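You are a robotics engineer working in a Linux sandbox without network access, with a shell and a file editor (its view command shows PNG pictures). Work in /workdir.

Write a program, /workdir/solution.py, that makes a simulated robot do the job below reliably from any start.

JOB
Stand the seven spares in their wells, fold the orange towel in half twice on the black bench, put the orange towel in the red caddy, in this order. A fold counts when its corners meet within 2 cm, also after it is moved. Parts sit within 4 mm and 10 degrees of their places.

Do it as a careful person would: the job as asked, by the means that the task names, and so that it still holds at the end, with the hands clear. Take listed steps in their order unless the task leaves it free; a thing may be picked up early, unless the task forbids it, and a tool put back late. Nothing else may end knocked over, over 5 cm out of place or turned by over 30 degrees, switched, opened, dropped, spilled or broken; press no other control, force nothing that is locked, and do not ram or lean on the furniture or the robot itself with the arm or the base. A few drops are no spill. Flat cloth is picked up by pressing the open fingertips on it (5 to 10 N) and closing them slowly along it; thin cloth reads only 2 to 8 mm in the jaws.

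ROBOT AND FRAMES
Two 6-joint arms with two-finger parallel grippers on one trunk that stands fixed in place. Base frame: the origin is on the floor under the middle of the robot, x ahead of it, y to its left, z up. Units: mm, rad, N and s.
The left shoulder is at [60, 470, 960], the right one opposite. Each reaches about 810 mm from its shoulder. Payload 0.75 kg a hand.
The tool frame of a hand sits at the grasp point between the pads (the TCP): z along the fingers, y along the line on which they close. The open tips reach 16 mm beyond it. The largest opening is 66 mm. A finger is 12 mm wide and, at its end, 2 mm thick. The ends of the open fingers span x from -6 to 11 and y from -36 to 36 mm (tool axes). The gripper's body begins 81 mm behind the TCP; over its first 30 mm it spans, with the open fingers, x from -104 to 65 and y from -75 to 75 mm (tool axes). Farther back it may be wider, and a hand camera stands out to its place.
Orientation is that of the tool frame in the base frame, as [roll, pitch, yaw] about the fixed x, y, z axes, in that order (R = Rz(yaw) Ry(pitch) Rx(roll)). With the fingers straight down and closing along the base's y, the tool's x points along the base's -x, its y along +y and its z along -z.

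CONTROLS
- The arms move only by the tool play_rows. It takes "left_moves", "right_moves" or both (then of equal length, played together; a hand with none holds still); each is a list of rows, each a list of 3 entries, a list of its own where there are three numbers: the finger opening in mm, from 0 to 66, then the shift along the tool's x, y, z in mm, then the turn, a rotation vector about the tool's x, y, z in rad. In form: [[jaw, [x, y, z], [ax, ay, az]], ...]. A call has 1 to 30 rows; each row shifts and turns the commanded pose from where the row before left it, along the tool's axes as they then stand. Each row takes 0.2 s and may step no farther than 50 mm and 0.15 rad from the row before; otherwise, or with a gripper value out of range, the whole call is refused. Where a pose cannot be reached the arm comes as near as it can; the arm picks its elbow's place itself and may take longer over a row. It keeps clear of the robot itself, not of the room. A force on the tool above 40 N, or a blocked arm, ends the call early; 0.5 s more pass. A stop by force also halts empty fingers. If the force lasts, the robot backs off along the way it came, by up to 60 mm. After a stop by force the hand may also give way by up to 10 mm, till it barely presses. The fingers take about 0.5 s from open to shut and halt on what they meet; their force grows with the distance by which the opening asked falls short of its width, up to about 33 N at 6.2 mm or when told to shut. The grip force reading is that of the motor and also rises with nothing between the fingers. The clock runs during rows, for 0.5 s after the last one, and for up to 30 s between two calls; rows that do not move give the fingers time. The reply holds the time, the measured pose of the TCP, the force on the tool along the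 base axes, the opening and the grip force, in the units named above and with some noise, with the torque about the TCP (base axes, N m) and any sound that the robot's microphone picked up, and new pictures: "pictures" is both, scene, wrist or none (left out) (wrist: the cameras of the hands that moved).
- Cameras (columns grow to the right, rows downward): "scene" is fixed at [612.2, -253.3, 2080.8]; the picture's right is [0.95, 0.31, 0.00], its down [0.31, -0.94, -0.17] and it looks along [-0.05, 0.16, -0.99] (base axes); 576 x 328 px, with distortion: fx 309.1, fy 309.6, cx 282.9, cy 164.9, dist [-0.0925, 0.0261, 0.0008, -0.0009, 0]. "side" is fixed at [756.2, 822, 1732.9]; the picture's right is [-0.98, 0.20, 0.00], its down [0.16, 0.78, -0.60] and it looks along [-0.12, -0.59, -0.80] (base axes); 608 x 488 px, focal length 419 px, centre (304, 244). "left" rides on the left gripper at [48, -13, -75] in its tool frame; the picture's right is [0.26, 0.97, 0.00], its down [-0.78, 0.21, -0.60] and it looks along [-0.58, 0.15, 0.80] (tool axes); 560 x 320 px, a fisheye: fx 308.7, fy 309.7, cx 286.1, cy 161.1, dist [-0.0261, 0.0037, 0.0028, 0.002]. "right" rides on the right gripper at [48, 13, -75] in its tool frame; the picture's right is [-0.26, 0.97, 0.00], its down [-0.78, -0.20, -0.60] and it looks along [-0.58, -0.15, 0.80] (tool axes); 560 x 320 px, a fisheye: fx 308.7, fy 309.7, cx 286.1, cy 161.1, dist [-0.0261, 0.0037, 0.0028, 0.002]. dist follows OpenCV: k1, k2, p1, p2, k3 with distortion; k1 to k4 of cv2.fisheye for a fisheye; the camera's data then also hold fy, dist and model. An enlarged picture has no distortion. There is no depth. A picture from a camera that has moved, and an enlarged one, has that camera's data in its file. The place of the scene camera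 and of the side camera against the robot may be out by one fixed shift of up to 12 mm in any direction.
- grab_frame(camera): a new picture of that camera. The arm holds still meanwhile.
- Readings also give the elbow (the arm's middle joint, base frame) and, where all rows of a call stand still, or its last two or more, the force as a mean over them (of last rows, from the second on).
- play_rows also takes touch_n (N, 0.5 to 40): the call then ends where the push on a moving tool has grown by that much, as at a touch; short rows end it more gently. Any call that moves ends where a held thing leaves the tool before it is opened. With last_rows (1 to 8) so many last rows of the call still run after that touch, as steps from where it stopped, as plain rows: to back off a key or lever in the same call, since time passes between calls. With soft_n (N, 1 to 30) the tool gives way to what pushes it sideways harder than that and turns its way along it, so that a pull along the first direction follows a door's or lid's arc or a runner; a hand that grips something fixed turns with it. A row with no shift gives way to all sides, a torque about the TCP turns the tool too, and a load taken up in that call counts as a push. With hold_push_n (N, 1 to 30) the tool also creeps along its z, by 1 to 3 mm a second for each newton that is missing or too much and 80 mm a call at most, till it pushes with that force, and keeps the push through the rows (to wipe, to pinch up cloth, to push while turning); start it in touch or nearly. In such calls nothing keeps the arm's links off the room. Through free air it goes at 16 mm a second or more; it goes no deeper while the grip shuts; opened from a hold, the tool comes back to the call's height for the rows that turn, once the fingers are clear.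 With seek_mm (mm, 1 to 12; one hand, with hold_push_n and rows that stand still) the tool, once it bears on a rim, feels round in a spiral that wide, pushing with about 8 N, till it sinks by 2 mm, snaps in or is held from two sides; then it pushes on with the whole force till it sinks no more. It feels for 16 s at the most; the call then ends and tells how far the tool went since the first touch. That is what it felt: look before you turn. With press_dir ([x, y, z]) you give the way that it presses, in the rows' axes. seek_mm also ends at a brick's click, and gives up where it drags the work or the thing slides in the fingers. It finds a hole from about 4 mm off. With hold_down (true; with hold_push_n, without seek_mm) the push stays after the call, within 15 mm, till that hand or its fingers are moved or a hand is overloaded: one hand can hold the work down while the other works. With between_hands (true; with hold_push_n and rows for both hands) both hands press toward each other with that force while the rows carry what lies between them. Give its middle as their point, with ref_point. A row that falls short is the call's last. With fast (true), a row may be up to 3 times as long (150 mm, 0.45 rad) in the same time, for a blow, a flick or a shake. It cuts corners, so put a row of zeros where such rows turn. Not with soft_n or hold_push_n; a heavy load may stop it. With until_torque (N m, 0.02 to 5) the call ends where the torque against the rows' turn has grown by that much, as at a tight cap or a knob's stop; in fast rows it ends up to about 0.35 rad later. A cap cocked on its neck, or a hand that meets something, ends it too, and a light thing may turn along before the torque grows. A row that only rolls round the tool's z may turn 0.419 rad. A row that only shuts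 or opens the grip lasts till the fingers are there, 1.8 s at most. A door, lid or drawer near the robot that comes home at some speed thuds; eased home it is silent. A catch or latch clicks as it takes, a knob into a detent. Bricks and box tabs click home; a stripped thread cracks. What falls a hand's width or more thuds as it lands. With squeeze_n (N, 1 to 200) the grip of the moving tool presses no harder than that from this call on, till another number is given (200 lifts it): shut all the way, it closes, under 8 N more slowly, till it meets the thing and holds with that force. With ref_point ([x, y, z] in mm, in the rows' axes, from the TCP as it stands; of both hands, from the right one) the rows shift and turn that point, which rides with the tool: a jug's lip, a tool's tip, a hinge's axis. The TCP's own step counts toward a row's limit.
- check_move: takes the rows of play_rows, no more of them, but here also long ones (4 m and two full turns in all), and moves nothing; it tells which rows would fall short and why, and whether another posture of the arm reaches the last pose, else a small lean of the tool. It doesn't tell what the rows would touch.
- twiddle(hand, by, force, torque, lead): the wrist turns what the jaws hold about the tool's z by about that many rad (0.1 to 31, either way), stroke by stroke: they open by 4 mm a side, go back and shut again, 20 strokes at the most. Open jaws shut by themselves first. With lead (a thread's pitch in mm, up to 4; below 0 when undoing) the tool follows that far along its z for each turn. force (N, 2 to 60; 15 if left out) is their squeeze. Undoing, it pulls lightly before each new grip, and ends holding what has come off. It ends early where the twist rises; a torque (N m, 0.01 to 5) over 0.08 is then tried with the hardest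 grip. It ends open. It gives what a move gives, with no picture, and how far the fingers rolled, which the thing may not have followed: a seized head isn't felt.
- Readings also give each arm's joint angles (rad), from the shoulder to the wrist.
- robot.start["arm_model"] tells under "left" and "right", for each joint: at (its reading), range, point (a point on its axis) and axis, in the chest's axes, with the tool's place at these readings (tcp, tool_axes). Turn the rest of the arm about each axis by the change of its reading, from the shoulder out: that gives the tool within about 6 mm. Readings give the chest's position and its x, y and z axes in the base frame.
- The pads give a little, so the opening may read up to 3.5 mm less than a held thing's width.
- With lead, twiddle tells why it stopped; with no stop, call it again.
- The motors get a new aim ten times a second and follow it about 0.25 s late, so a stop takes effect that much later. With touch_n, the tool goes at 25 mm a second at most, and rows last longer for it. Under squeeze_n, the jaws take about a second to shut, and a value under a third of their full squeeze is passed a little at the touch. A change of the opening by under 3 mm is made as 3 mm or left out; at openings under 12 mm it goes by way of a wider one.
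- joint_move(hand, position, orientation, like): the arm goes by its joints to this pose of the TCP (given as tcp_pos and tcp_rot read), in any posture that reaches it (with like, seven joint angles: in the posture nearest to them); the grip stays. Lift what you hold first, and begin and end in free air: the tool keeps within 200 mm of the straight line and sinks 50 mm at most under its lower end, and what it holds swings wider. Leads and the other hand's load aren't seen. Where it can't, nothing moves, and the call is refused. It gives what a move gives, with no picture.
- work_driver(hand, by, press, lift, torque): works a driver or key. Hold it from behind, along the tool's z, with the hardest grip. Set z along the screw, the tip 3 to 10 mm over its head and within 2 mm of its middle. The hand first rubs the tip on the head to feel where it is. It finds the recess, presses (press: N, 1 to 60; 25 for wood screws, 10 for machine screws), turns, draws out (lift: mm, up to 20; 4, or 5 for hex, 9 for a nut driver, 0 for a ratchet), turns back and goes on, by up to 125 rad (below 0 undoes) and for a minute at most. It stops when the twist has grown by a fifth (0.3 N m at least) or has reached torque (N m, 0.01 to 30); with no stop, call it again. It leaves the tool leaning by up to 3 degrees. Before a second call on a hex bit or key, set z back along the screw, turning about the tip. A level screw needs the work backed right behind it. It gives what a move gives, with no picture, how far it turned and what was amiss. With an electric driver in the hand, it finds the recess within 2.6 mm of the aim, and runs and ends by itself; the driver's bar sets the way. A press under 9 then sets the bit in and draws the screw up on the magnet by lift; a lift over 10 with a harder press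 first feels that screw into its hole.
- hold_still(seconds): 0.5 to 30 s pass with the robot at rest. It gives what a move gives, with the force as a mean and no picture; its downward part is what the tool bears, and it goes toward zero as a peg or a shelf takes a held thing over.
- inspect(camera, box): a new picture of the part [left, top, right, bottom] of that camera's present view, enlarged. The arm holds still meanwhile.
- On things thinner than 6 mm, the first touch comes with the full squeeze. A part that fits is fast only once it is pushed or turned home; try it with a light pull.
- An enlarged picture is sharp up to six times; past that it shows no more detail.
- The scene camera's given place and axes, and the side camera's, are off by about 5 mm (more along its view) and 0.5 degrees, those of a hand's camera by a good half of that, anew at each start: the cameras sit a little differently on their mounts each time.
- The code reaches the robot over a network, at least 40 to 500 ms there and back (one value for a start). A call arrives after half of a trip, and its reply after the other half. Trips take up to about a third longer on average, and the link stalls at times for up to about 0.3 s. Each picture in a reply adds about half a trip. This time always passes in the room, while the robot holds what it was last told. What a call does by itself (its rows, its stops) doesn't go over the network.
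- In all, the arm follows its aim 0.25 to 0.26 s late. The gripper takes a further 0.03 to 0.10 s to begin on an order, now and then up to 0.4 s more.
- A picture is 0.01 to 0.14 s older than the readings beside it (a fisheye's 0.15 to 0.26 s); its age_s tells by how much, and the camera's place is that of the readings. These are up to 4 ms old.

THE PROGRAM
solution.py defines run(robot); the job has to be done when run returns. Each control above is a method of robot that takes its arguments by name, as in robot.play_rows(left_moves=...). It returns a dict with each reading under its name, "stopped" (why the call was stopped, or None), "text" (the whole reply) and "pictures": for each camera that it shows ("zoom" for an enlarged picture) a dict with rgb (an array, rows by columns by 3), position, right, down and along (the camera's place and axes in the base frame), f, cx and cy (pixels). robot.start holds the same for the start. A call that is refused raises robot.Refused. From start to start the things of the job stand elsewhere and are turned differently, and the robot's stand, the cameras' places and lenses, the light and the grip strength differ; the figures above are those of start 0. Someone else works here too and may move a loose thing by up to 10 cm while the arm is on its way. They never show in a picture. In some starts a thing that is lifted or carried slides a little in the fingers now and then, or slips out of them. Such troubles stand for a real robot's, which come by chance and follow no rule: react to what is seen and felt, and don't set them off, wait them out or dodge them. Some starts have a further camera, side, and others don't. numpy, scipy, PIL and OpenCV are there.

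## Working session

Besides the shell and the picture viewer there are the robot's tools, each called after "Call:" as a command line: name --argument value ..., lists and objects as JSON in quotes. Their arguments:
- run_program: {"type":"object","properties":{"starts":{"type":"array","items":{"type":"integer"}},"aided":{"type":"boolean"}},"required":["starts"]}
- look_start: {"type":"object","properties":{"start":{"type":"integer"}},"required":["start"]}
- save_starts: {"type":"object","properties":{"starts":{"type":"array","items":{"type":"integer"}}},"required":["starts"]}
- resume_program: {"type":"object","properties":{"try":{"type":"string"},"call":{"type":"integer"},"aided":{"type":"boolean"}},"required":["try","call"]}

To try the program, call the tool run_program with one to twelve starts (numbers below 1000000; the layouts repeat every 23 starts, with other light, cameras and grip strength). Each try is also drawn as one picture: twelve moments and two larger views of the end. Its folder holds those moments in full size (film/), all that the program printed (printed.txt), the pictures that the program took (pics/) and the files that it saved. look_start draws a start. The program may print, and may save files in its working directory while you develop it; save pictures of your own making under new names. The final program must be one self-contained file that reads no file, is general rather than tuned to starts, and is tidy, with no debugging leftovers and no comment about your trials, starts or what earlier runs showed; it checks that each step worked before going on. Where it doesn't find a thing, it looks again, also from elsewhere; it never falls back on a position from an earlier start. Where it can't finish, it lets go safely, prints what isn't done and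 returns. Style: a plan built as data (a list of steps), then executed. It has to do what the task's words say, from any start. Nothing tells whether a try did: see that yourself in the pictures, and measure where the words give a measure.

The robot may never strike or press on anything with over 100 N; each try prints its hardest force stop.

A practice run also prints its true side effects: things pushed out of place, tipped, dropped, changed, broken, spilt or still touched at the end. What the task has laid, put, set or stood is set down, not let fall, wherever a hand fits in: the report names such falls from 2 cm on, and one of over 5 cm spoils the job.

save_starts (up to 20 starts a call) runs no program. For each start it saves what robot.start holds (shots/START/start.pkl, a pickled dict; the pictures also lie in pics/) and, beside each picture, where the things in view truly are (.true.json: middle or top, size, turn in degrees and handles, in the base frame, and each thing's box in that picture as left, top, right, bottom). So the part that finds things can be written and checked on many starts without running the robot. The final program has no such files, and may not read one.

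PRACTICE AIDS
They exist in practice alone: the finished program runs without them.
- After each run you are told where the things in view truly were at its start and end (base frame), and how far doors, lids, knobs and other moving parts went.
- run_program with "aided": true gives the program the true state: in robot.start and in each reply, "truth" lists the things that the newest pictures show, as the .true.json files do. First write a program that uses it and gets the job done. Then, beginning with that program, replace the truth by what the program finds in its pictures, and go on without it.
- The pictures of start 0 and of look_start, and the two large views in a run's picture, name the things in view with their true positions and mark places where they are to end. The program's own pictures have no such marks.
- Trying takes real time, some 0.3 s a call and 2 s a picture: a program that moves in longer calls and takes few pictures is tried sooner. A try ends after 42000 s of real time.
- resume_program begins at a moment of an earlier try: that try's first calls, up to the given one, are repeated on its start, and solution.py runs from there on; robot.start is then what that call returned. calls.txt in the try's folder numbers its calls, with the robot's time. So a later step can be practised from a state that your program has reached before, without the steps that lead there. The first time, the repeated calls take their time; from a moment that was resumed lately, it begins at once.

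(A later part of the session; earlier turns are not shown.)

```bash
cd /workdir && cat src/88_cloth_handling.py src/90_towel.py src/95_plan.py
```

```text
# ---------------------------------------------------------------- handling cloth

TIP = FINGER_SECTIONS[0, 0]
LEAST_CLOTH = 1.2  # the opening under which the jaws hold no cloth
PINCH_FROM_END, PINCH_JAW, PINCH_PUSH, SLIDE_PUSH = 27.0, 50.0, 9.0, 4.0
SCOOP_ROLL, CLAMP_ROLL, CARRY_ROLL = 0.95, 0.8, 0.1
GRIP_DEPTH, GRIP_INSET = 30.0, 38.0  # how far from a folded towel's end and from its open side the fingertips clamp it


def tips_at(point, facing, roll=0.0, pitch=0.0, aside=0.0):
    """The tool pose with the fingertips at a point, swung to the left of facing by roll and along it by pitch."""
    R = turn(facing * roll) @ hand_axes(heading(facing), facing * pitch)
    return Pose(point - R @ [0, aside, TIP] + UP * 5 * abs(math.sin(pitch)), R)


def first_in_reach(arm, routes):
    """The first of these lists of poses that the arm takes with ease, or else the easiest."""
    routes = list(routes)
    eases = [min(arm.ease(*route), 0.05) for route in routes]
    note("reach", arm.name, int(np.argmax(eases)), max(eases)) if max(eases) < 0.05 else None
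    if max(eases) < -0.05:
        raise Mishap(f"the towel is out of the {arm.name} arm's reach")
    return routes[int(np.argmax(eases))]


def rolled(arm, point, facing, roll):
    """The pose with the fingertips at a point that comes as near to this roll as the arm allows."""
    changes = sorted(np.arange(-1, 1, 0.04), key=abs)
    return first_in_reach(arm, ([tips_at(point, facing, roll + change)] for change in changes))[0]


def end_borders(corners, inward, depth=100):
    """The two sides at an end of the towel and that end itself, each as a line with the cloth to its left."""
    (near, far), across = corners, unit(corners[1] - corners[0])
    lines = [(near + depth * inward, near + 8 * inward), (far + 8 * inward, far + depth * inward),
             (near + 8 * across, far - 8 * across)]
    return [line[::int(np.sign(np.cross(across, inward)[2]))] for line in lines]


def find_end(view, corners, inward, thickness, reach):
    """An end of the towel in a picture: its near and its far corner, given about where they are."""
    edges = [cloth_side(view, *line, thickness, reach) for line in end_borders(corners, inward)]
    if None in edges:
        raise Mishap("the towel isn't where it was seen")
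    found = np.array([crossing(edge, edges[2]) for edge in edges[:2]])
    tag(what="end", corners=found)
    note("end", view.source[0], found[:, :2].ravel(), (found - corners)[:, :2].ravel())
    return found


def end_viewpoint(work, arm, corners, inward):
    """The pose from which the hand's camera sees an end of the towel best: unhidden, from close by and not from one side."""
    lens, middle, things, boxes = work.rig.lens(arm), corners.mean(axis=0), obstacles(work), hand_boxes(arm.jaw)
    lens.hidden = finger_shade(lens, arm.mount, arm.jaw, 6)
    border = np.array([np.linspace(*line, 8) for line in end_borders(corners, inward)])

    def merit(pose):
        lens.pose = pose * arm.mount
        away = lens.pose.p - middle
        if arm.ease(pose) < -0.05 or abs(arm.polar(pose)[5]) > 2.2 or clearance(work, arm, pose, boxes, things) < 24:
            return -np.inf
        gaps = np.arccos(np.max(unit(border - lens.pose.p) @ unit(things - lens.pose.p).T, axis=2)) * length(away)
        seen = np.mean(in_sight(lens, lens.pixels(border), 20) & (gaps > 7), axis=1)
        return (min(arm.ease(pose), 0.05) * 10 + 2 * min(seen.min(), 0.75) + 0.3 * seen.mean() - length(away) / 800
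                - 0.5 * abs(np.cross(inward, away)[2]) / away[2] + work.dither(0.04))

    return max((aimed(arm, middle + height * UP - back * way, middle + ahead * way)
                for way in map(level, heading(inward) + np.arange(20) * math.pi / 10)
                for height in (240, 300) for back in range(20, 300, 50) for ahead in (0, 60, 120)), key=merit)


def sight_end(work, arm, corners, inward, thickness):
    """Looks with the hand's camera where exactly an end of the towel is."""
    rig, arm.jaw = work.rig, OPEN
    rig.park(*[other for other in rig.arms if other is not arm])
    rig.swing(arm, end_viewpoint(work, arm, corners, inward), rest=2)
    return find_end(rig.look(arm), corners, inward, thickness, 16)


def free_pitches(work, point, facing):
    """The pitches at which a hand can press on the cloth at this point and stay clear of the spares."""
    things, boxes = obstacles(work), hand_boxes(OPEN)
    return [0.0, *itertools.takewhile(lambda pitch: box_gap(boxes, tips_at(point, facing, 0, pitch).inverse()(things)) > 0,
                                      np.arange(0.05, 1, 0.05))]


def press_cloth(rig, goals, jaw, push):
    """Presses the fingertips on the cloth at these poses, coming from just above them."""
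    for arm in goals:
        arm.jaw = jaw
    above = {arm: goal.shifted(UP * 18) for arm, goal in goals.items()}
    rig.lines({arm: [pose] for arm, pose in above.items()}, rest=2)
    rig.settle(above, 1.5, 2)
    rig.lines({arm: [arm.goal.shifted(-UP * 16)] for arm in goals}, 40.0, touching=True)
    rig.play({arm: [None] * 8 for arm in goals}, hold_push_n=push, squeeze_n=200)
    note("pressed", [(goal.inverse() * arm.pose).p for arm, goal in goals.items()])


def slide_cloth(work, strokes):
    """Slides the flat cloth under the fingertips; each arm's stroke is a point and a shift."""
    rig = work.rig
    routes = {arm: first_in_reach(arm, ([tips_at(point + part * shift, arm.outward(point), 0, pitch) for part in (0, 1)]
                                        for pitch in free_pitches(work, point, arm.outward(point))))
              for arm, (point, shift) in strokes.items()}
    rig.follow({arm: arm.swing_to(arm.raised(route[0], 150)) for arm, route in routes.items()})
    press_cloth(rig, {arm: route[0] for arm, route in routes.items()}, 16.0, SLIDE_PUSH)
    rig.lines({arm: [arm.goal.shifted(route[1].p - route[0].p)] for arm, route in routes.items()}, 40.0, rest=2, touching=True,
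              hold_push_n=SLIDE_PUSH)
    note("slid", [(route[1].p - route[0].p, arm.pose.p - route[1].p) for arm, route in routes.items()])
    rig.lines({arm: [arm.pose.shifted(UP * 20), arm.raised(arm.pose, 150)] for arm in routes})


def pinch(work, goals):
    """Presses the open fingertips on the flat cloth at these poses and closes them slowly along it, till each hand holds it."""
    rig, arms = work.rig, list(goals)
    rig.follow({arm: arm.swing_to(arm.raised(goals[arm], 150)) for arm in arms})
    for jaw in (PINCH_JAW, PINCH_JAW + 8, OPEN):
        press_cloth(rig, {arm: goals[arm] for arm in arms}, jaw, PINCH_PUSH)
        jaws = [*np.arange(jaw, 0, -4), 0, 0, 0]
        rig.play({arm: [None] * len(jaws) for arm in arms}, jaws, hold_push_n=PINCH_PUSH)
        rig.grip(arms, 0.0)
        note("pinched", [((goals[arm].inverse() * arm.pose).p, arm.width) for arm in arms])
        rig.lines({arm: [goals[arm].shifted(UP * 20)] for arm in arms}, 50.0, rest=2)
        arms = [arm for arm in arms if arm.width < LEAST_CLOTH]
        if not arms:
            break
    check_cloth(*goals)


def imbalance(work, arm, inward):
    """Looks how much more of the towel lies beyond the pinching fingers than before them."""
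    view, across, tips = work.rig.look(arm), work.towel.across, at_height(arm.pose(TIP * UP), work.bench)
    corners = tips - PINCH_FROM_END * inward + np.outer([-108, 108], across)
    sides = [cloth_side(view, *line, CLOTH, 30) for line in end_borders(corners, inward, 55)[:2]]
    if None in sides:
        raise Mishap("the towel's sides aren't where they should be")
    note("sides", [(np.mean(side, axis=0) - tips) @ across for side in sides])
    return 2 * (np.mean(sides, axis=(0, 1)) - tips) @ across


def check_cloth(*arms):
    for arm in arms:
        if arm.width < LEAST_CLOTH:
            raise Mishap(f"the {arm.name} hand has no hold of the towel")
        arm.least_width = LEAST_CLOTH


def scoop(work, arm, near, far, inward):
    """Slips a finger under the rounded fold at an end of the towel, slides it along that end and clamps all layers.

    Returns the way from the near corner to the fingertips.
    """
    rig, facing, arm.jaw = work.rig, work.towel.across, OPEN
    side, grip = np.sign(np.cross(facing, inward)[2]), near + GRIP_INSET * unit(far - near)
    stops = [far - 7 * facing + depth * inward + height * UP for depth, height in ((-15, 150), (-15, 14), (-15, 3), (18, 0))]
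    stops.append(grip + (GRIP_DEPTH - 4) * inward)
    high, low, down, entered, under, clamp = first_in_reach(arm, (
        [tips_at(stop, facing, side * SCOOP_ROLL, pitch, -side * (OPEN / 2 + 1)) for stop in stops]
        + [tips_at(grip + GRIP_DEPTH * inward + 12 * UP, facing, side * CLAMP_ROLL, pitch, -side * 3)]
        for pitch in sorted(np.arange(-0.48, 0.5, 0.04), key=abs)))
    rig.swing(arm, high)
    rig.line(arm, low)
    rig.line(arm, arm.goal.nudged(down.minus(arm.pose)), 40.0, touching=True)
    rig.press(arm, 2, 6)
    note("scoop down", arm.pose.p - down.p)
    rig.line(arm, arm.goal.shifted(at_height(entered.p - arm.pose.p, 0)), 50.0, touching=True, **arm.bearing_down(2))
    note("entered", arm.pose.p - entered.p)
    rig.lines({arm: [under.shifted(UP * 3 - 14 * facing - 12 * inward), under.shifted(UP * 3)]}, 60.0, touching=True)
    note("scoop in", arm.pose.p - under.p)
    border = cloth_side(rig.look(arm), *(near + 34 * inward, near + 6 * inward)[::int(side)], 2 * CLOTH, 14)
    dragged = min((border[1] - near) @ facing, 3) if border else 0
    note("dragged", dragged)
    start, parts = arm.goal, np.minimum(np.arange(1, 11) / 8, 1)
    rig.play({arm: [arm.command(start.toward(clamp, min(1.1 * part, 1))) for part in parts]}, list(OPEN * (1 - parts)),
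             squeeze_n=200)
    note("clamped", arm.pose.p - clamp.p, arm.width)
    peek(work, arm)
    check_cloth(arm)
    return at_height(arm.pose(TIP * UP) - near - dragged * facing, 0)


def poke(work, arm, point, facing, start, end):
    """Moves the shut fingertips from start to end and back; each is a distance ahead of a point and a height over it."""
    rig, arm.jaw = work.rig, 0.0
    high, first, last = first_in_reach(arm, (
        [tips_at(point + ahead * facing + height * UP, facing, 0, pitch) for ahead, height in ((start[0], 130), start, end)]
        for pitch in np.arange(0.1, 0.8, 0.04)))
    rig.swing(arm, high)
    rig.line(arm, first, 80.0)
    rig.line(arm, arm.goal.nudged(last.minus(arm.pose)), 25.0, rest=2, touching=True)
    note("squared", end, arm.pose.p - last.p)
    peek(work, arm)
    rig.lines({arm: [first, high]})


# ---------------------------------------------------------------- folding and stowing the towel

OPEN_TOWEL, HALF_TOWEL, QUARTER_TOWEL = (400.0, 260.0), (395.0, 124.0), (200.0, 129.0)


def lies_as(towel, size, leeway=1.0):
    """Whether the towel's outline is a neat rectangle of about this length and width."""
    return max(abs(towel.length - size[0]) / 22, *np.abs(towel.widths - size[1]) / 20, towel.misfit / 1500) < leeway


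def folding_place(work):
    """Where on the bench the middle of the first fold is to lie: between the arms and clear of the caddy."""
    top, between = work.top, np.mean([arm.link.shoulder for arm in work.arms], axis=0)
    place = at_height(between + 400 * top.across, work.bench)
    place += top.across * max((top.corners[0] - place) @ top.across + 180, 0)
    return place + top.along * max(between[1] + 10 - place[1], np.max((caddy_corners(work.caddy) - place) @ top.along) + 245)


def towel_ends(work):
    """For each arm, the near and the far corner of the towel's end on its side, and the way inward from there."""
    if len(work.arms) < 2:
        raise Unfinished("only one hand reaches the towel")
    towel = work.towel
    return list(zip(work.arms, (towel.corners[[3, 2]], towel.corners[:2]), (-towel.along, towel.along)))


def needed_pull(work):
    """How far the open towel has to come toward the robot for its middle line to be within easy reach."""
    def ease(pull):
        holds = [(arm, corners.mean(axis=0) + PINCH_FROM_END * inward - pull * work.towel.across + CLOTH * UP, inward)
                 for arm, corners, inward in towel_ends(work)]
        return min(max(arm.ease(tips_at(hold, inward, 0, pitch)) for pitch in free_pitches(work, hold, inward))
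                   for arm, hold, inward in holds)

    pulls = np.arange(0, max(work.top.depth(work.towel.corners).min() - 20, 1), 10)
    return max(pulls, key=lambda pull: min(ease(pull), 0.15)) if ease(0) < 0.02 else 0


def smooth_towel(work, view):
    """Draws the wrinkles out of the open towel's ends: by its near edge if the bench has room, else by its far one."""
    pull, strokes = needed_pull(work), {}
    ends = [(arm, find_end(view, corners, inward, CLOTH, 30), inward) for arm, corners, inward in towel_ends(work)]
    by_far_edge = not pull and min(work.top.depth(corners[1]) for _, corners, _ in ends) < OPEN_TOWEL[1] + 15
    way = work.towel.across * (1 if by_far_edge else -1)
    for arm, corners, inward in ends:
        hidden = max(OPEN_TOWEL[1] - length(corners[1] - corners[0]), 0)
        strokes[arm] = corners[int(by_far_edge)] - 22 * way + 40 * inward + CLOTH * UP, (hidden + pull + 18) * way
    note("spread", pull, by_far_edge)
    slide_cloth(work, strokes)
    find_towel(work)


def check_halves(work):
    """Looks whether each hand has pinched the towel's middle line, and notes how to aim the next time if not."""
    errors = {arm.name: imbalance(work, arm, inward) for arm, _, inward in towel_ends(work)}
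    note("imbalance", *errors.values())
    work.pinch_trim.update({hand: np.clip(error / 4, -3, 3) for hand, error in errors.items()})
    if max(map(abs, errors.values())) > 11 + work.attempt:
        raise Mishap("the fingers hold the towel off its middle")


def fold_along(work):
    """Lifts the towel by its middle line, so that its halves hang together, and lays it down again."""
    rig, across, along = work.rig, work.top.across, work.top.along
    view = find_towel(work)
    if lies_as(work.towel, HALF_TOWEL):
        return
    if abs(work.towel.length - OPEN_TOWEL[0]) > 30 or work.towel.widths.min() < 170:
        raise Unfinished("the towel doesn't lie open")
    smooth_towel(work, view)
    if not lies_as(work.towel, OPEN_TOWEL, 1 + work.attempt / 3):
        raise Mishap("the towel doesn't lie flat")
    ends, holds, routes = towel_ends(work), [], {}
    for arm, corners, inward in ends:
        holds.append(sight_end(work, arm, corners, inward, CLOTH).mean(axis=0) + PINCH_FROM_END * inward)
    for (arm, _, inward), hold, sign in zip(ends, holds, (-1, 1)):
        end = folding_place(work) - sign * along * (length(holds[0] - holds[1]) / 2 + 5)
        routes[arm] = first_in_reach(arm, (
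            [tips_at(hold + rise, inward, 0, pitch) for rise in (CLOTH * UP, 170 * UP - 25 * across - 3 * inward)]
            + [tips_at(end + ahead * across + height * UP, sign * along, sign * min(roll * part, roll), pitch)
               for ahead, height, part in ((-175, 155, 0), (-90, 70, 0.5), (-22, 14, 1), (0, 8, 1), (25, 25, 1), (0, 150, 0))]
            for pitch in free_pitches(work, hold + CLOTH * UP, inward) for roll in np.arange(0.6, -0.41, -0.1)))
    pinch(work, {arm: route[0].shifted(work.pinch_trim[arm.name] * across) for arm, route in routes.items()})
    check_halves(work)
    rig.lines({arm: route[1:2] for arm, route in routes.items()})
    rig.lines({arm: route[2:3] for arm, route in routes.items()})
    rig.lines({arm: route[3:6] for arm, route in routes.items()}, touching=True)
    rig.grip(work.arms, 20.0)
    rig.lines({arm: route[6:] for arm, route in routes.items()})
    find_towel(work)
    if not lies_as(work.towel, HALF_TOWEL):
        raise Mishap("the towel's long edges don't meet")


def fold_across(work):
    """Takes the halved towel by its left end, draws it straight and lays that end on the other."""
    rig, arm, view = work.rig, work.arms[0], find_towel(work)
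    towel, along, across = work.towel, work.towel.along, work.towel.across
    if lies_as(towel, QUARTER_TOWEL):
        return
    if not lies_as(towel, HALF_TOWEL):
        raise Unfinished("the towel doesn't lie in half")
    work.hem = np.ptp(border_and_stripe(view, towel.corners[3], -along, across, 2 * CLOTH))
    near, far = sight_end(work, arm, towel.corners[[3, 2]], -along, 2 * CLOTH)
    grip = scoop(work, arm, near, far, -along)
    depth, inset = -grip @ along, grip @ across + 2
    room = np.max((caddy_corners(work.caddy) - towel.corners[0]) @ along) + 210
    drag = along * max(room, 20 - towel.corners[0, 1], 30)
    rig.line(arm, tips_at(near + grip + drag + 22 * across + 20 * UP, across, -0.7), 90.0)
    corners = towel.corners[:2] + drag
    near, far = find_end(rig.zoom(np.vstack([corners, corners + 90 * along]), margin=50), corners, along, 2 * CLOTH, 40)
    work.lower_end, end = near, near + inset * across
    route = first_in_reach(arm, (
        [tips_at(end + back * along + height * UP, across, roll, pitch) for back, height, roll in (
            (290, 100, -0.3), (200, 175, 0.1), (110, 105, 0.25), (depth + 20, 42, lean), (depth + 3, 20, 0),
            (-25, 36, 0), (0, 140, 0))]
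        for pitch in np.arange(0, 0.6, 0.04) for lean in (0.6, 0.5, 0.4, 0.3, 0.2)))
    rig.lines({arm: route[:3]})
    rig.lines({arm: route[3:5]}, 60.0, touching=True)
    note("laid", depth, inset, arm.pose.p - route[4].p, arm.width)
    peek(work, arm, 100)
    rig.grip([arm], 36.0)
    rig.line(arm, route[5], 40.0)
    rig.line(arm, route[6])
    find_towel(work)
    if not lies_as(work.towel, QUARTER_TOWEL):
        raise Mishap("the towel's ends don't meet")


def in_caddy(work):
    """Whether all of the towel lies in the caddy's compartment."""
    corners = work.caddy.inverse()(work.towel.corners)[:, :2]
    return bool(np.all((corners > -CADDY_HALF - 4) & (corners < [CADDY_HALF[0] + 4, RACK_EDGE + 4])))


def open_corner(work):
    """The corner of the folded towel's outline at which its four corners meet, and the ways along and across from there."""
    towel = work.towel
    pointing = work.caddy.R @ [-1, 1, 0] if in_caddy(work) else -towel.along - towel.across
    corner = towel.corners[np.argmax(towel.corners @ pointing)] + UP * CADDY_FLOOR * in_caddy(work)
    return corner, *(axis * np.sign(axis @ (towel.middle - corner)) for axis in (towel.along, towel.across))


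def stagger(work):
    """Looks by how much layers stand out beyond others at the folded towel's open end."""
    view = find_towel(work)
    corner, inward, aside = open_corner(work)
    border, stripe = border_and_stripe(view, corner, inward, aside, 4 * CLOTH)
    lower = border if in_caddy(work) else (work.lower_end - corner) @ inward
    note("stagger", stripe - work.hem - border, lower - border)
    return max(stripe - work.hem, lower) - border


def pat_corner(work):
    """Pats down the layers that a push has raised at the folded towel's open corner."""
    corner, inward, aside = open_corner(work)
    poke(work, rack_arm(work), corner + 14 * aside, inward, (14, 60), (14, 20))
    note("patted", stagger(work))


def square_corners(work, *allowances):
    """Pushes in layers that stand out at the folded towel's open end: once, and deeper, for each allowance that they pass."""
    arm, excess, pushes = rack_arm(work), stagger(work), 0
    while pushes < len(allowances) and excess > allowances[pushes]:
        corner, inward, aside = open_corner(work)
        corner = sight_end(work, arm, np.array([corner, corner + aside * work.towel.widths.mean()]), inward, 4 * CLOTH)[0]
        poke(work, arm, corner + 16 * aside, inward, (-20, 5), (min(excess - 1, 13) + 8 * min(pushes, 1), 5))
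        excess, pushes = stagger(work), pushes + 1
    if excess > 19:
        raise Mishap("the towel's corners don't meet")
    if pushes and in_caddy(work):
        pat_corner(work)


def stowing_route(work, arm):
    """Poses that bring the hanging towel over the caddy, lay it down toward the robot and draw the fingers off it."""
    ahead, facing, end = work.caddy.R[:, 0], -work.caddy.R[:, 1], work.caddy([-75, 20 - GRIP_INSET, CADDY_FLOOR])
    return [rolled(arm, end + x * ahead + height * UP, facing, roll) for x, height, roll in (
        (110, 305, CARRY_ROLL), (190, 200, CARRY_ROLL), (205, 160, 0.2), (140, 90, 0.5), (50, 25, 0.6), (0, 14, 0.6),
        (-48, 30, 0.1), (-48, 130, 0))]


def stow_towel(work):
    """Takes the folded towel by its open end, carries it over the spares and lays it in the caddy the same way up."""
    rig, arm = work.rig, rack_arm(work)
    check_caddy(work)
    find_towel(work)
    towel, along, across = work.towel, work.towel.along, work.towel.across
    if not lies_as(towel, QUARTER_TOWEL):
        raise Unfinished("the towel isn't folded")
    if in_caddy(work):
        return
    route = stowing_route(work, arm)
    near, far = sight_end(work, arm, towel.corners[:2], along, 4 * CLOTH)
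    grip = near + scoop(work, arm, near, far, along)
    rig.lines({arm: [rolled(arm, grip + ahead * along + height * UP, across, roll) for ahead, height, roll in
                     ((10, 30, 0.7), (80, 150, CARRY_ROLL), (80, 215, CARRY_ROLL))]}, 70.0)
    rig.follow({arm: arm.swing_to(rolled(arm, grip - 40 * along + 310 * UP, across, CARRY_ROLL), route[0])}, 110.0)
    peek(work, arm, 200)
    rig.lines({arm: route[1:4]}, 70.0)
    rig.lines({arm: route[4:6]}, 70.0, touching=True)
    peek(work, arm, 170)
    rig.grip([arm], 44.0)
    peek(work, arm, 170)
    rig.line(arm, route[6], 50.0)
    rig.line(arm, route[7])
    find_towel(work)
    if not (in_caddy(work) and lies_as(work.towel, QUARTER_TOWEL)):
        raise Mishap("the towel doesn't lie folded in the caddy")


def lower_towel(work, arms):
    """Brings the hands that hold the towel down to the caddy's floor, if they are over it, or else to the free bench."""
    middle = np.mean([arm.pose.p for arm in arms], axis=0)
    drop = middle[2] - work.bench - 50
    aside = at_height(folding_place(work) - middle, 0) * (work.caddy.inverse()(middle)[1] > RACK_EDGE - 40)
    if drop > 20:
        work.rig.lines({arm: [arm.goal.shifted(aside), arm.goal.shifted(aside - UP * drop)] for arm in arms}, touching=True)


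# ---------------------------------------------------------------- the plan

TRIES = 10
Step = collections.namedtuple("Step", "what action arguments", defaults=[()])

PLAN = [
    Step("find the red caddy", find_caddy),
    Step("find the bench and the towel", find_bench),
    Step("calibrate the arms by the caddy", calibrate_arms),
    *[Step(f"stand the {name} in its well", seat_spare, (name,)) for name in SPARES],
    Step("check that all spares stand in their wells", check_seats),
    Step("fold the towel in half along its length", fold_along),
    Step("fold the towel in half across", fold_across),
    Step("square the towel's corners", square_corners, (10, 10, 11)),
    Step("put the towel in the caddy", stow_towel),
    Step("square the towel's corners in the caddy", square_corners, (14.7, 14.7)),
    Step("check that the spares still stand in their wells", check_spares_stayed),
]


def free_hands(work):
    """Puts down what is held, opens the hands and lifts them clear."""
    holding = [arm for arm in work.arms if arm.least_width]
    if holding and work.held:
        lay_aside(work)
    elif holding:
        lower_towel(work, holding)
    work.held = None
    for arm in work.arms:
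        if arm.jaw < arm.width + 3:
            work.rig.grip([arm], min(max(arm.width + 2 * FINGER_GAP, 30), OPEN), 2)
    for arm in work.arms:
        rise(work, arm)


def carry_out(work, step):
    """Does a step; after a mishap, frees the hands and tries it again."""
    for work.attempt in range(TRIES):
        try:
            if work.attempt:
                free_hands(work)
            return step.action(work, *step.arguments)
        except (Mishap, ValueError, cv2.error, work.rig.robot.Refused) as mishap:
            note("MISHAP", step.what, mishap)
            print(f"While trying to {step.what}: {mishap}")
    raise Unfinished(f"it went wrong {TRIES} times")


def run(robot):
    work = Workplace(robot)
    for index, step in enumerate(PLAN):
        try:
            carry_out(work, step)
        except Unfinished as reason:
            with contextlib.suppress(Unfinished, Mishap, robot.Refused):
                free_hands(work)
                work.rig.park(*work.rig.arms)
            print(f"Stopped: {reason}. Not done: {'; '.join(step.what for step in PLAN[index:])}.")
            return
    print("The job is done.")
```

```bash
cd /workdir && cat src/80_scene.py src/38_cloth.py
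```

```text
# ---------------------------------------------------------------- the workplace

class Workplace:
    """What is known of the bench and the things on it."""

    def __init__(self, robot):
        self.rig = Rig(robot)
        self.survey, self.arms = self.rig.survey, self.rig.arms
        self.caddy_key = self.top = self.towel = self.roughness = None
        self.spares, self.seated = {}, set()
        self.verified = set()  # the spares that were told from the others from close by
        self.misses, self.bad_spots = [], []
        self.hop = self.held = self.as_taken = None
        self.attempt, self.dice = 0, np.random.default_rng(0)
        self.pinch_trim = collections.Counter()  # how far beyond the towel's middle line each hand aims
        self.hem = self.lower_end = None  # from the top layer's end to its stripe; where the lower layers end

    @property
    def bench(self):
        return self.survey.bench

    @property
    def caddy(self):
        return self.survey.landmark(self.caddy_key)

    def dither(self, size):
        """Nothing at a step's first try, and something of about this size at later ones, so that they differ."""
        return self.dice.uniform(-size, size) * min(self.attempt, 3)


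def caddy_corners(pose):
    return pose(np.column_stack([CORNER_SIGNS * CADDY_HALF, np.full(4, CADDY_RIM / 2)]))


def find_caddy(work):
    """Finds the caddy, and by it the bench's height, from overhead."""
    rig = work.rig
    for _ in range(3):
        rig.park(*rig.arms)
        for rough in spot_caddy(rig.look())[:3]:
            view = rig.zoom(caddy_corners(rough), margin=30)
            ray = np.append(unit(rough.p - view.pose.p), np.zeros(3))
            fit = fit_caddy(view, rough, np.column_stack([loose(6, 6, 0, 0.01, 0.03), 40 * ray]))
            if fit.score > 0.45 - 0.02 * len(work.seated):
                work.caddy_key = work.survey.new_landmark(fit.pose)
                work.survey.add(work.caddy_key, fit)
                return
    raise Unfinished("the red caddy was not found")


def check_caddy(work):
    """Looks from overhead whether the caddy is still in its place, and finds it anew if not."""
    work.rig.park(*work.rig.arms)
    fit = Fit(work.rig.zoom(caddy_corners(work.caddy), margin=30), caddy_edges, work.caddy, loose(3, 3, spin=0.01))
    if fit.score < 0.25 or fit.strain > 1.5:
        note("caddy moved", fit.score, fit.strain)
        find_caddy(work)


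def find_bench(work):
    """Finds the bench's top, which arms reach it, and the towel on it."""
    stand = Outline.rectangle(Pose(), 2 * (work.rig.arms[0].link.shoulder + STAND)[:2])
    work.top = spot_bench(work.rig.look(), work.caddy, stand)
    work.arms = [arm for arm in work.rig.arms if work.top.depth(arm.link.shoulder) > -600]
    find_towel(work)


def find_towel(work):
    """Finds the towel's outline from overhead, and how wrinkled it is where."""
    rig = work.rig
    for _ in range(3):
        rig.park(*rig.arms)
        work.top = Outline([at_height(corner, work.bench) for corner in work.top.corners])
        rough = spot_towel(rig.look(), work.top)
        if rough:
            view = rig.zoom(rough.corners, margin=60)
            work.towel = towel = spot_towel(view, work.top) or rough
            work.roughness = lambda points: roughness(view, towel, points)
            tag(what="towel", corners=towel.corners)
            note("towel", towel.corners[:, :2].ravel(), towel.length, towel.widths, towel.misfit)
            return view
    raise Unfinished("the orange towel was not found")


def sight_caddy(work, view):
    """Fits the caddy in a picture and, where that works, improves the calibration by it."""
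    fit = fit_caddy(view, work.caddy, work.survey.freedom(view, work.caddy.p, work.caddy_key))
    good = fit.score > 0.45 and fit.share > 0.12 and fit.strain < 6
    note("caddy", view.source[0], fit.score, fit.share, fit.strain, good)
    if good:
        work.survey.add(work.caddy_key, fit)
    return good


def aimed(arm, eye, target, roll=0.0):
    """The tool pose that puts the hand's camera at eye with the target showing between the fingertips."""
    sight = arm.mount.R @ unit([0.0, -0.2, 1.0])
    wanted = unit(target - eye)
    R = hand_axes(heading(wanted))
    axis = np.cross(R @ sight, wanted)
    R = turn(wanted * roll) @ turn(unit(axis) * math.asin(length(axis))) @ R
    return Pose(eye - R @ arm.mount.p, R)


def calibration_pose(work, arm, target, steepest):
    """The reachable view of a target that tells most about the arm, or else the one that looks down most steeply."""
    survey, bearing = work.survey, heading(target - arm.link.shoulder)
    best = (-np.inf, None)
    for swing, radius, height, roll in itertools.product(
            (-0.9, -0.45, 0, 0.45, 0.9), (220, 330, 440, 540), (230, 320, 410), (-0.7, 0, 0.7)):
        eye = at_height(arm.link.shoulder + radius * level(bearing + swing), work.bench + height)
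        pose = aimed(arm, eye, target, roll)
        steepness = height / length(target - eye)
        if arm.ease(pose) < 0.1 or steepness < 0.38 or not in_free_air(work, arm, pose):
            continue
        slope = survey.slope((arm.name, arm.link.inverse(pose), arm.mount), eye)[:, :survey.blocks["mount", "scene"].start]
        spread = slope @ survey.spread[:slope.shape[1], :slope.shape[1]] @ slope.T
        gain = np.linalg.slogdet(spread + survey.JITTER)[1] - length(target - eye) / 500
        best = max(best, (min(steepness, 0.85) - abs(roll) - abs(swing) if steepest else gain, pose), key=lambda b: b[0])
    return best[1]


def in_free_air(work, arm, pose):
    """Whether a hand at this pose is well clear of the bench's things, the robot's stand and the other arm's rest."""
    others = [other.rest_pose().p for other in work.rig.arms if other is not arm]
    over_stand = pose.p[0] < 260 and abs(pose.p[1]) < 700
    return (pose.p[2] > work.bench + (200 if over_stand else 145) and length((pose.p - others[0])[:2]) > 330
            and length((pose.p - arm.link.shoulder)[:2]) > 200)


def calibrate(work, arm, count=6):
    """Looks at the caddy from several sides to learn the arm's joint offsets and its camera's mount."""
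    rig, views, good = work.rig, [], 0
    while good < count and len(views) < count + 4:
        target = work.caddy([0, 60 - 7 * len(views), RACK_TOP])
        with contextlib.suppress(Mishap):
            rig.swing(arm, calibration_pose(work, arm, target, steepest=not views), rest=2)
        far = length(arm.pose.p - target) > 400
        views.append(rig.zoom(caddy_corners(work.caddy), arm, 40 if good else 90) if far else rig.look(arm))
        good += sight_caddy(work, views[-1])
    if sum(sight_caddy(work, work.survey.withdraw(view)) for view in views) < 4:
        raise Mishap(f"the {arm.name} hand's camera can't make out the caddy")


def calibrate_arms(work):
    check_caddy(work)
    for arm in sorted(work.arms, key=lambda arm: arm.radius(work.caddy.p)):
        calibrate(work, arm)
        work.rig.park(arm)


# ---------------------------------------------------------------- the bench and the towel in pictures

BENCH_SIZE = np.array([680.0, 1180.0])
CLOTH = 4.0  # what a layer adds to the height


class Plan:
    """A level grid of points, to see a picture as if from straight above."""

    def __init__(self, frame, half, step):
        self.frame, self.step, self.low = frame, step, -np.array(half, float)
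        x, y = np.meshgrid(*[np.arange(-h, h + step / 2, step) for h in half])
        self.points = frame(np.dstack([x, y, 0 * x]))

    def of(self, view, image):
        pixels = view.pixels(self.points)
        return (sample(image, pixels).T * in_sight(view, pixels, 1).T).T

    def place(self, cells):
        cells = np.reshape(cells, (-1, 2))
        return self.frame(np.column_stack([cells * self.step + self.low, np.zeros(len(cells))]))

    def at(self, image, points):
        return sample(image, (self.frame.inverse()(points)[None, :, :2] - self.low) / self.step)[0]

    def disc(self, radius):
        size = 2 * int(radius / self.step) + 1
        return cv2.getStructuringElement(cv2.MORPH_ELLIPSE, (size, size))


class Outline:
    """Four corners, counterclockwise from the near right one; the long sides are the near and the far one."""

    def __init__(self, corners):
        self.corners = np.array(corners, float)
        self.middle = self.corners.mean(axis=0)
        a, b, c, d = self.corners
        self.along = unit(c + d - a - b)
        self.across = np.cross(self.along, UP)
        self.length = float((c + d - a - b) @ self.along / 2)
        self.widths = np.array([b - a, c - d]) @ self.across

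    @classmethod
    def rectangle(cls, frame, size):
        return cls(frame(np.column_stack([-CORNER_SIGNS * size / 2, np.zeros(4)])))

    @classmethod
    def around(cls, points, away):
        """The least rectangle round the points, with its near side opposite to the direction away."""
        middle, sides, angle = cv2.minAreaRect(points[:, :2].astype(np.float32))
        across = level(math.radians(angle + 90 * (sides[0] > sides[1])))
        frame = Pose(at_height(middle, points[0, 2]), about_z(heading(across * np.sign(across @ away))))
        return cls.rectangle(frame, sorted(sides))

    def sides(self):
        return zip(self.corners, np.roll(self.corners, -1, axis=0))

    def depth(self, points):
        """How far inside the points lie; negative outside."""
        inward = np.cross(UP, unit(np.roll(self.corners, -1, axis=0) - self.corners))
        return np.min(np.asarray(points) @ inward.T - np.sum(self.corners * inward, axis=1), axis=-1)


def largest_blob(mask):
    _, labels, stats, _ = cv2.connectedComponentsWithStats(mask.astype(np.uint8), connectivity=4)
    return labels == 1 + (np.argmax(stats[1:, cv2.CC_STAT_AREA]) if len(stats) > 1 else 0)


@per_view
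def exposure(view):
    """The picture's red and green, as parts of the most that it shows of each."""
    return view.rgb[..., :2] / np.maximum(np.percentile(view.rgb[::3, ::3, :2], 99.8, axis=(0, 1)), 210).astype(np.float32)


@per_view
def orangeness(view):
    """How much of each pixel is the towel's orange, which glare makes a pale yellow, from 0 to 1."""
    r, g, b = np.moveaxis(balanced(view) + 0.12, -1, 0)
    hue, glaring = (g - b) / np.maximum(r - b, 1e-3), exposure(view) > 0.92
    return (ramp((g - b) / g * (1 + 0.6 * glaring.all(axis=2)), 0.06, 0.2) * ramp(hue, 0.22, 0.34)
            * np.maximum(ramp(hue, 0.9, 0.75), glaring[..., 0]))


@per_view
def clothness(view):
    """How much of each pixel is the towel, be it orange, or white by a stripe or by glare."""
    return np.maximum(orangeness(view), ramp(exposure(view).min(axis=2), 0.78, 0.9))


def spot_bench(view, caddy, stand):
    """The bench's top: the rectangle of its size, with the caddy on it, whose sides lie best on edges off the robot's stand."""
    light = np.log(view.rgb.astype(np.float32) + 20)
    plain = cv2.erode((redness(view.rgb) < 0.5).astype(np.float32), np.ones((3, 3)), borderValue=0)
    best = (-np.inf, None)
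    for angle in np.radians(np.arange(-20, 20.1, 0.5)):
        plan = Plan(caddy * Pose(R=about_z(angle)), BENCH_SIZE - CADDY_HALF, 5.0)
        picture, usable = plan.of(view, light), cv2.erode(plan.of(view, plain), np.ones((3, 3))) > 0.9
        steps = np.minimum(np.abs(np.gradient(picture, axis=(0, 1))).max(axis=3), 0.07) * usable * (stand.depth(plan.points) < 0)
        width, depth = (BENCH_SIZE / plan.step).astype(int)
        ends, sides = np.cumsum(steps[0] - steps[1], axis=1), np.cumsum(steps[1] - steps[0], axis=0)
        ends, sides = ends[:, width:] - ends[:, :-width], sides[depth:] - sides[:-depth]
        score = ends[depth:] + ends[:-depth] + ndimage.maximum_filter1d(sides, 13)[:, width:] + sides[:, :-width]
        corner = np.unravel_index(np.argmax(score), score.shape)[::-1]
        middle = plan.place(corner + BENCH_SIZE / 2 / plan.step)[0]
        best = max(best, (score.max(), Pose(middle, plan.frame.R)), key=lambda b: b[0])
    return Outline.rectangle(best[1], BENCH_SIZE)


def cloth_side(view, start, end, thickness, reach):
    """The towel's border near the line from start to end, with the cloth to its left: its two ends, or None."""
    along, middle = unit(end - start), (start + end) / 2
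    outward = np.cross(along, UP)
    height = thickness if (view.pose.p - middle) @ outward < 0 else min(thickness / 3, 5)
    plan = Plan(Pose(middle + UP * height, about_z(heading(outward))), (reach + 4, length(end - start) / 2), 0.5)
    sums = np.cumsum(cv2.blur(plan.of(view, 2 * clothness(view) - 1), (1, 5))[::4], axis=1)
    step = (2 * sums[:, 8:-8] - sums[:, :-16] - sums[:, 16:]) / 16
    clear = step.max(axis=1) >= np.clip(np.percentile(step.max(axis=1), 65), 0.53, 0.62)
    stations, offsets = np.linspace(0, 1, len(step))[clear], np.argmax(step, axis=1)[clear] * 0.5 - reach
    if clear.mean() < 0.25:
        return None
    line = np.array([0, np.median(offsets)])
    for width in (8, 4, 2, 2):
        line = np.polyfit(stations, offsets, 1, w=1 / (1 + ((offsets - np.polyval(line, stations)) / width) ** 2))
    return start + outward * line[1], end + outward * line.sum()


def crossing(first, second):
    (a, b), (c, d) = first, second
    return a + (b - a) * np.cross(c - a, d - c)[2] / np.cross(b - a, d - c)[2]


def spot_towel(view, bench):
    """The outline of the towel, open or folded, in an overview; None if there is none."""
    plan = Plan(Pose(bench.middle + 5 * UP, about_z(heading(bench.across))), BENCH_SIZE / 2 + 60, 2.0)
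    bright, on_bench = balanced(view)[..., 0] > 1.15, bench.depth(plan.points) > -20
    orange, cloth = (cv2.medianBlur((plan.of(view, image * bright) * on_bench > 0.5).astype(np.uint8), 5)
                     for image in (orangeness(view), clothness(view)))
    solid = cv2.morphologyEx(cloth & cv2.dilate(orange, plan.disc(24)), cv2.MORPH_CLOSE, plan.disc(16))
    body = largest_blob(cv2.morphologyEx(solid, cv2.MORPH_OPEN, plan.disc(40)))
    if not body.any() or not solid[body].all():
        return None
    rough = Outline.around(plan.place(np.argwhere(body)[:, ::-1]) - 5 * UP, bench.across + 0.3 * bench.along)
    outline = rough
    for reach in (45, 12):
        sides = [(a + 10 * unit(b - a), b - 10 * unit(b - a)) for a, b in outline.sides()]
        sides = [cloth_side(view, *side, 4e5 / (rough.length * rough.widths[0]), reach) or side for side in sides]
        outline = Outline([crossing(sides[i - 1], sides[i]) for i in range(4)])
    inside, cloth = outline.depth(plan.points) * view.holds(view.pixels(plan.points), 4), largest_blob(solid & cloth | body)
    outline.misfit = float(np.sum(cloth & (inside < -6)) + np.sum(~cloth & (inside > 6))) * plan.step ** 2
    return outline


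def border_and_stripe(view, corner, inward, aside, thickness):
    """How far inward from a corner of the outline the cloth begins, and how far the top layer's first stripe lies."""
    depths = np.arange(-30, 120, 0.5)
    grid = corner + depths[:, None] * inward + np.arange(14, 38, 2)[:, None, None] * aside
    orange = np.median(sample(orangeness(view), view.pixels(grid + UP * 0.6 * thickness)), axis=0)
    pale = np.median(sample(view.rgb[..., 2], view.pixels(grid + UP * 1.2 * thickness)), axis=0)
    border = depths[np.argmin(np.cumsum(orange - 0.5)[depths < 30])]
    band = -ndimage.gaussian_filter1d(pale, 18, order=2) * (np.abs(depths - border - 65) < 35)
    return float(border), float(depths[np.argmax(band)])


def roughness(view, towel, points):
    """How much the shading tells of wrinkles round these points of the open towel."""
    plan = Plan(Pose(towel.middle + 4 * UP, about_z(heading(towel.across))), (150, 225), 2.0)
    plain = cv2.erode((plan.of(view, orangeness(view)) > 0.9).astype(np.float32), plan.disc(6))
    light = plan.of(view, np.log(view.rgb[..., :2].mean(axis=2, dtype=np.float32) + 10))
    fine, broad = (cv2.GaussianBlur(light * plain, (0, 0), blur) / (cv2.GaussianBlur(plain, (0, 0), blur) + 1e-6)
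                   for blur in (2, 7))
    shade = cv2.GaussianBlur(np.abs(fine - broad) * plain, (0, 0), 3)
    return plan.at(cv2.GaussianBlur(cv2.dilate(shade, plan.disc(24)), (0, 0), 4), points) / np.percentile(shade, 99.5)
```

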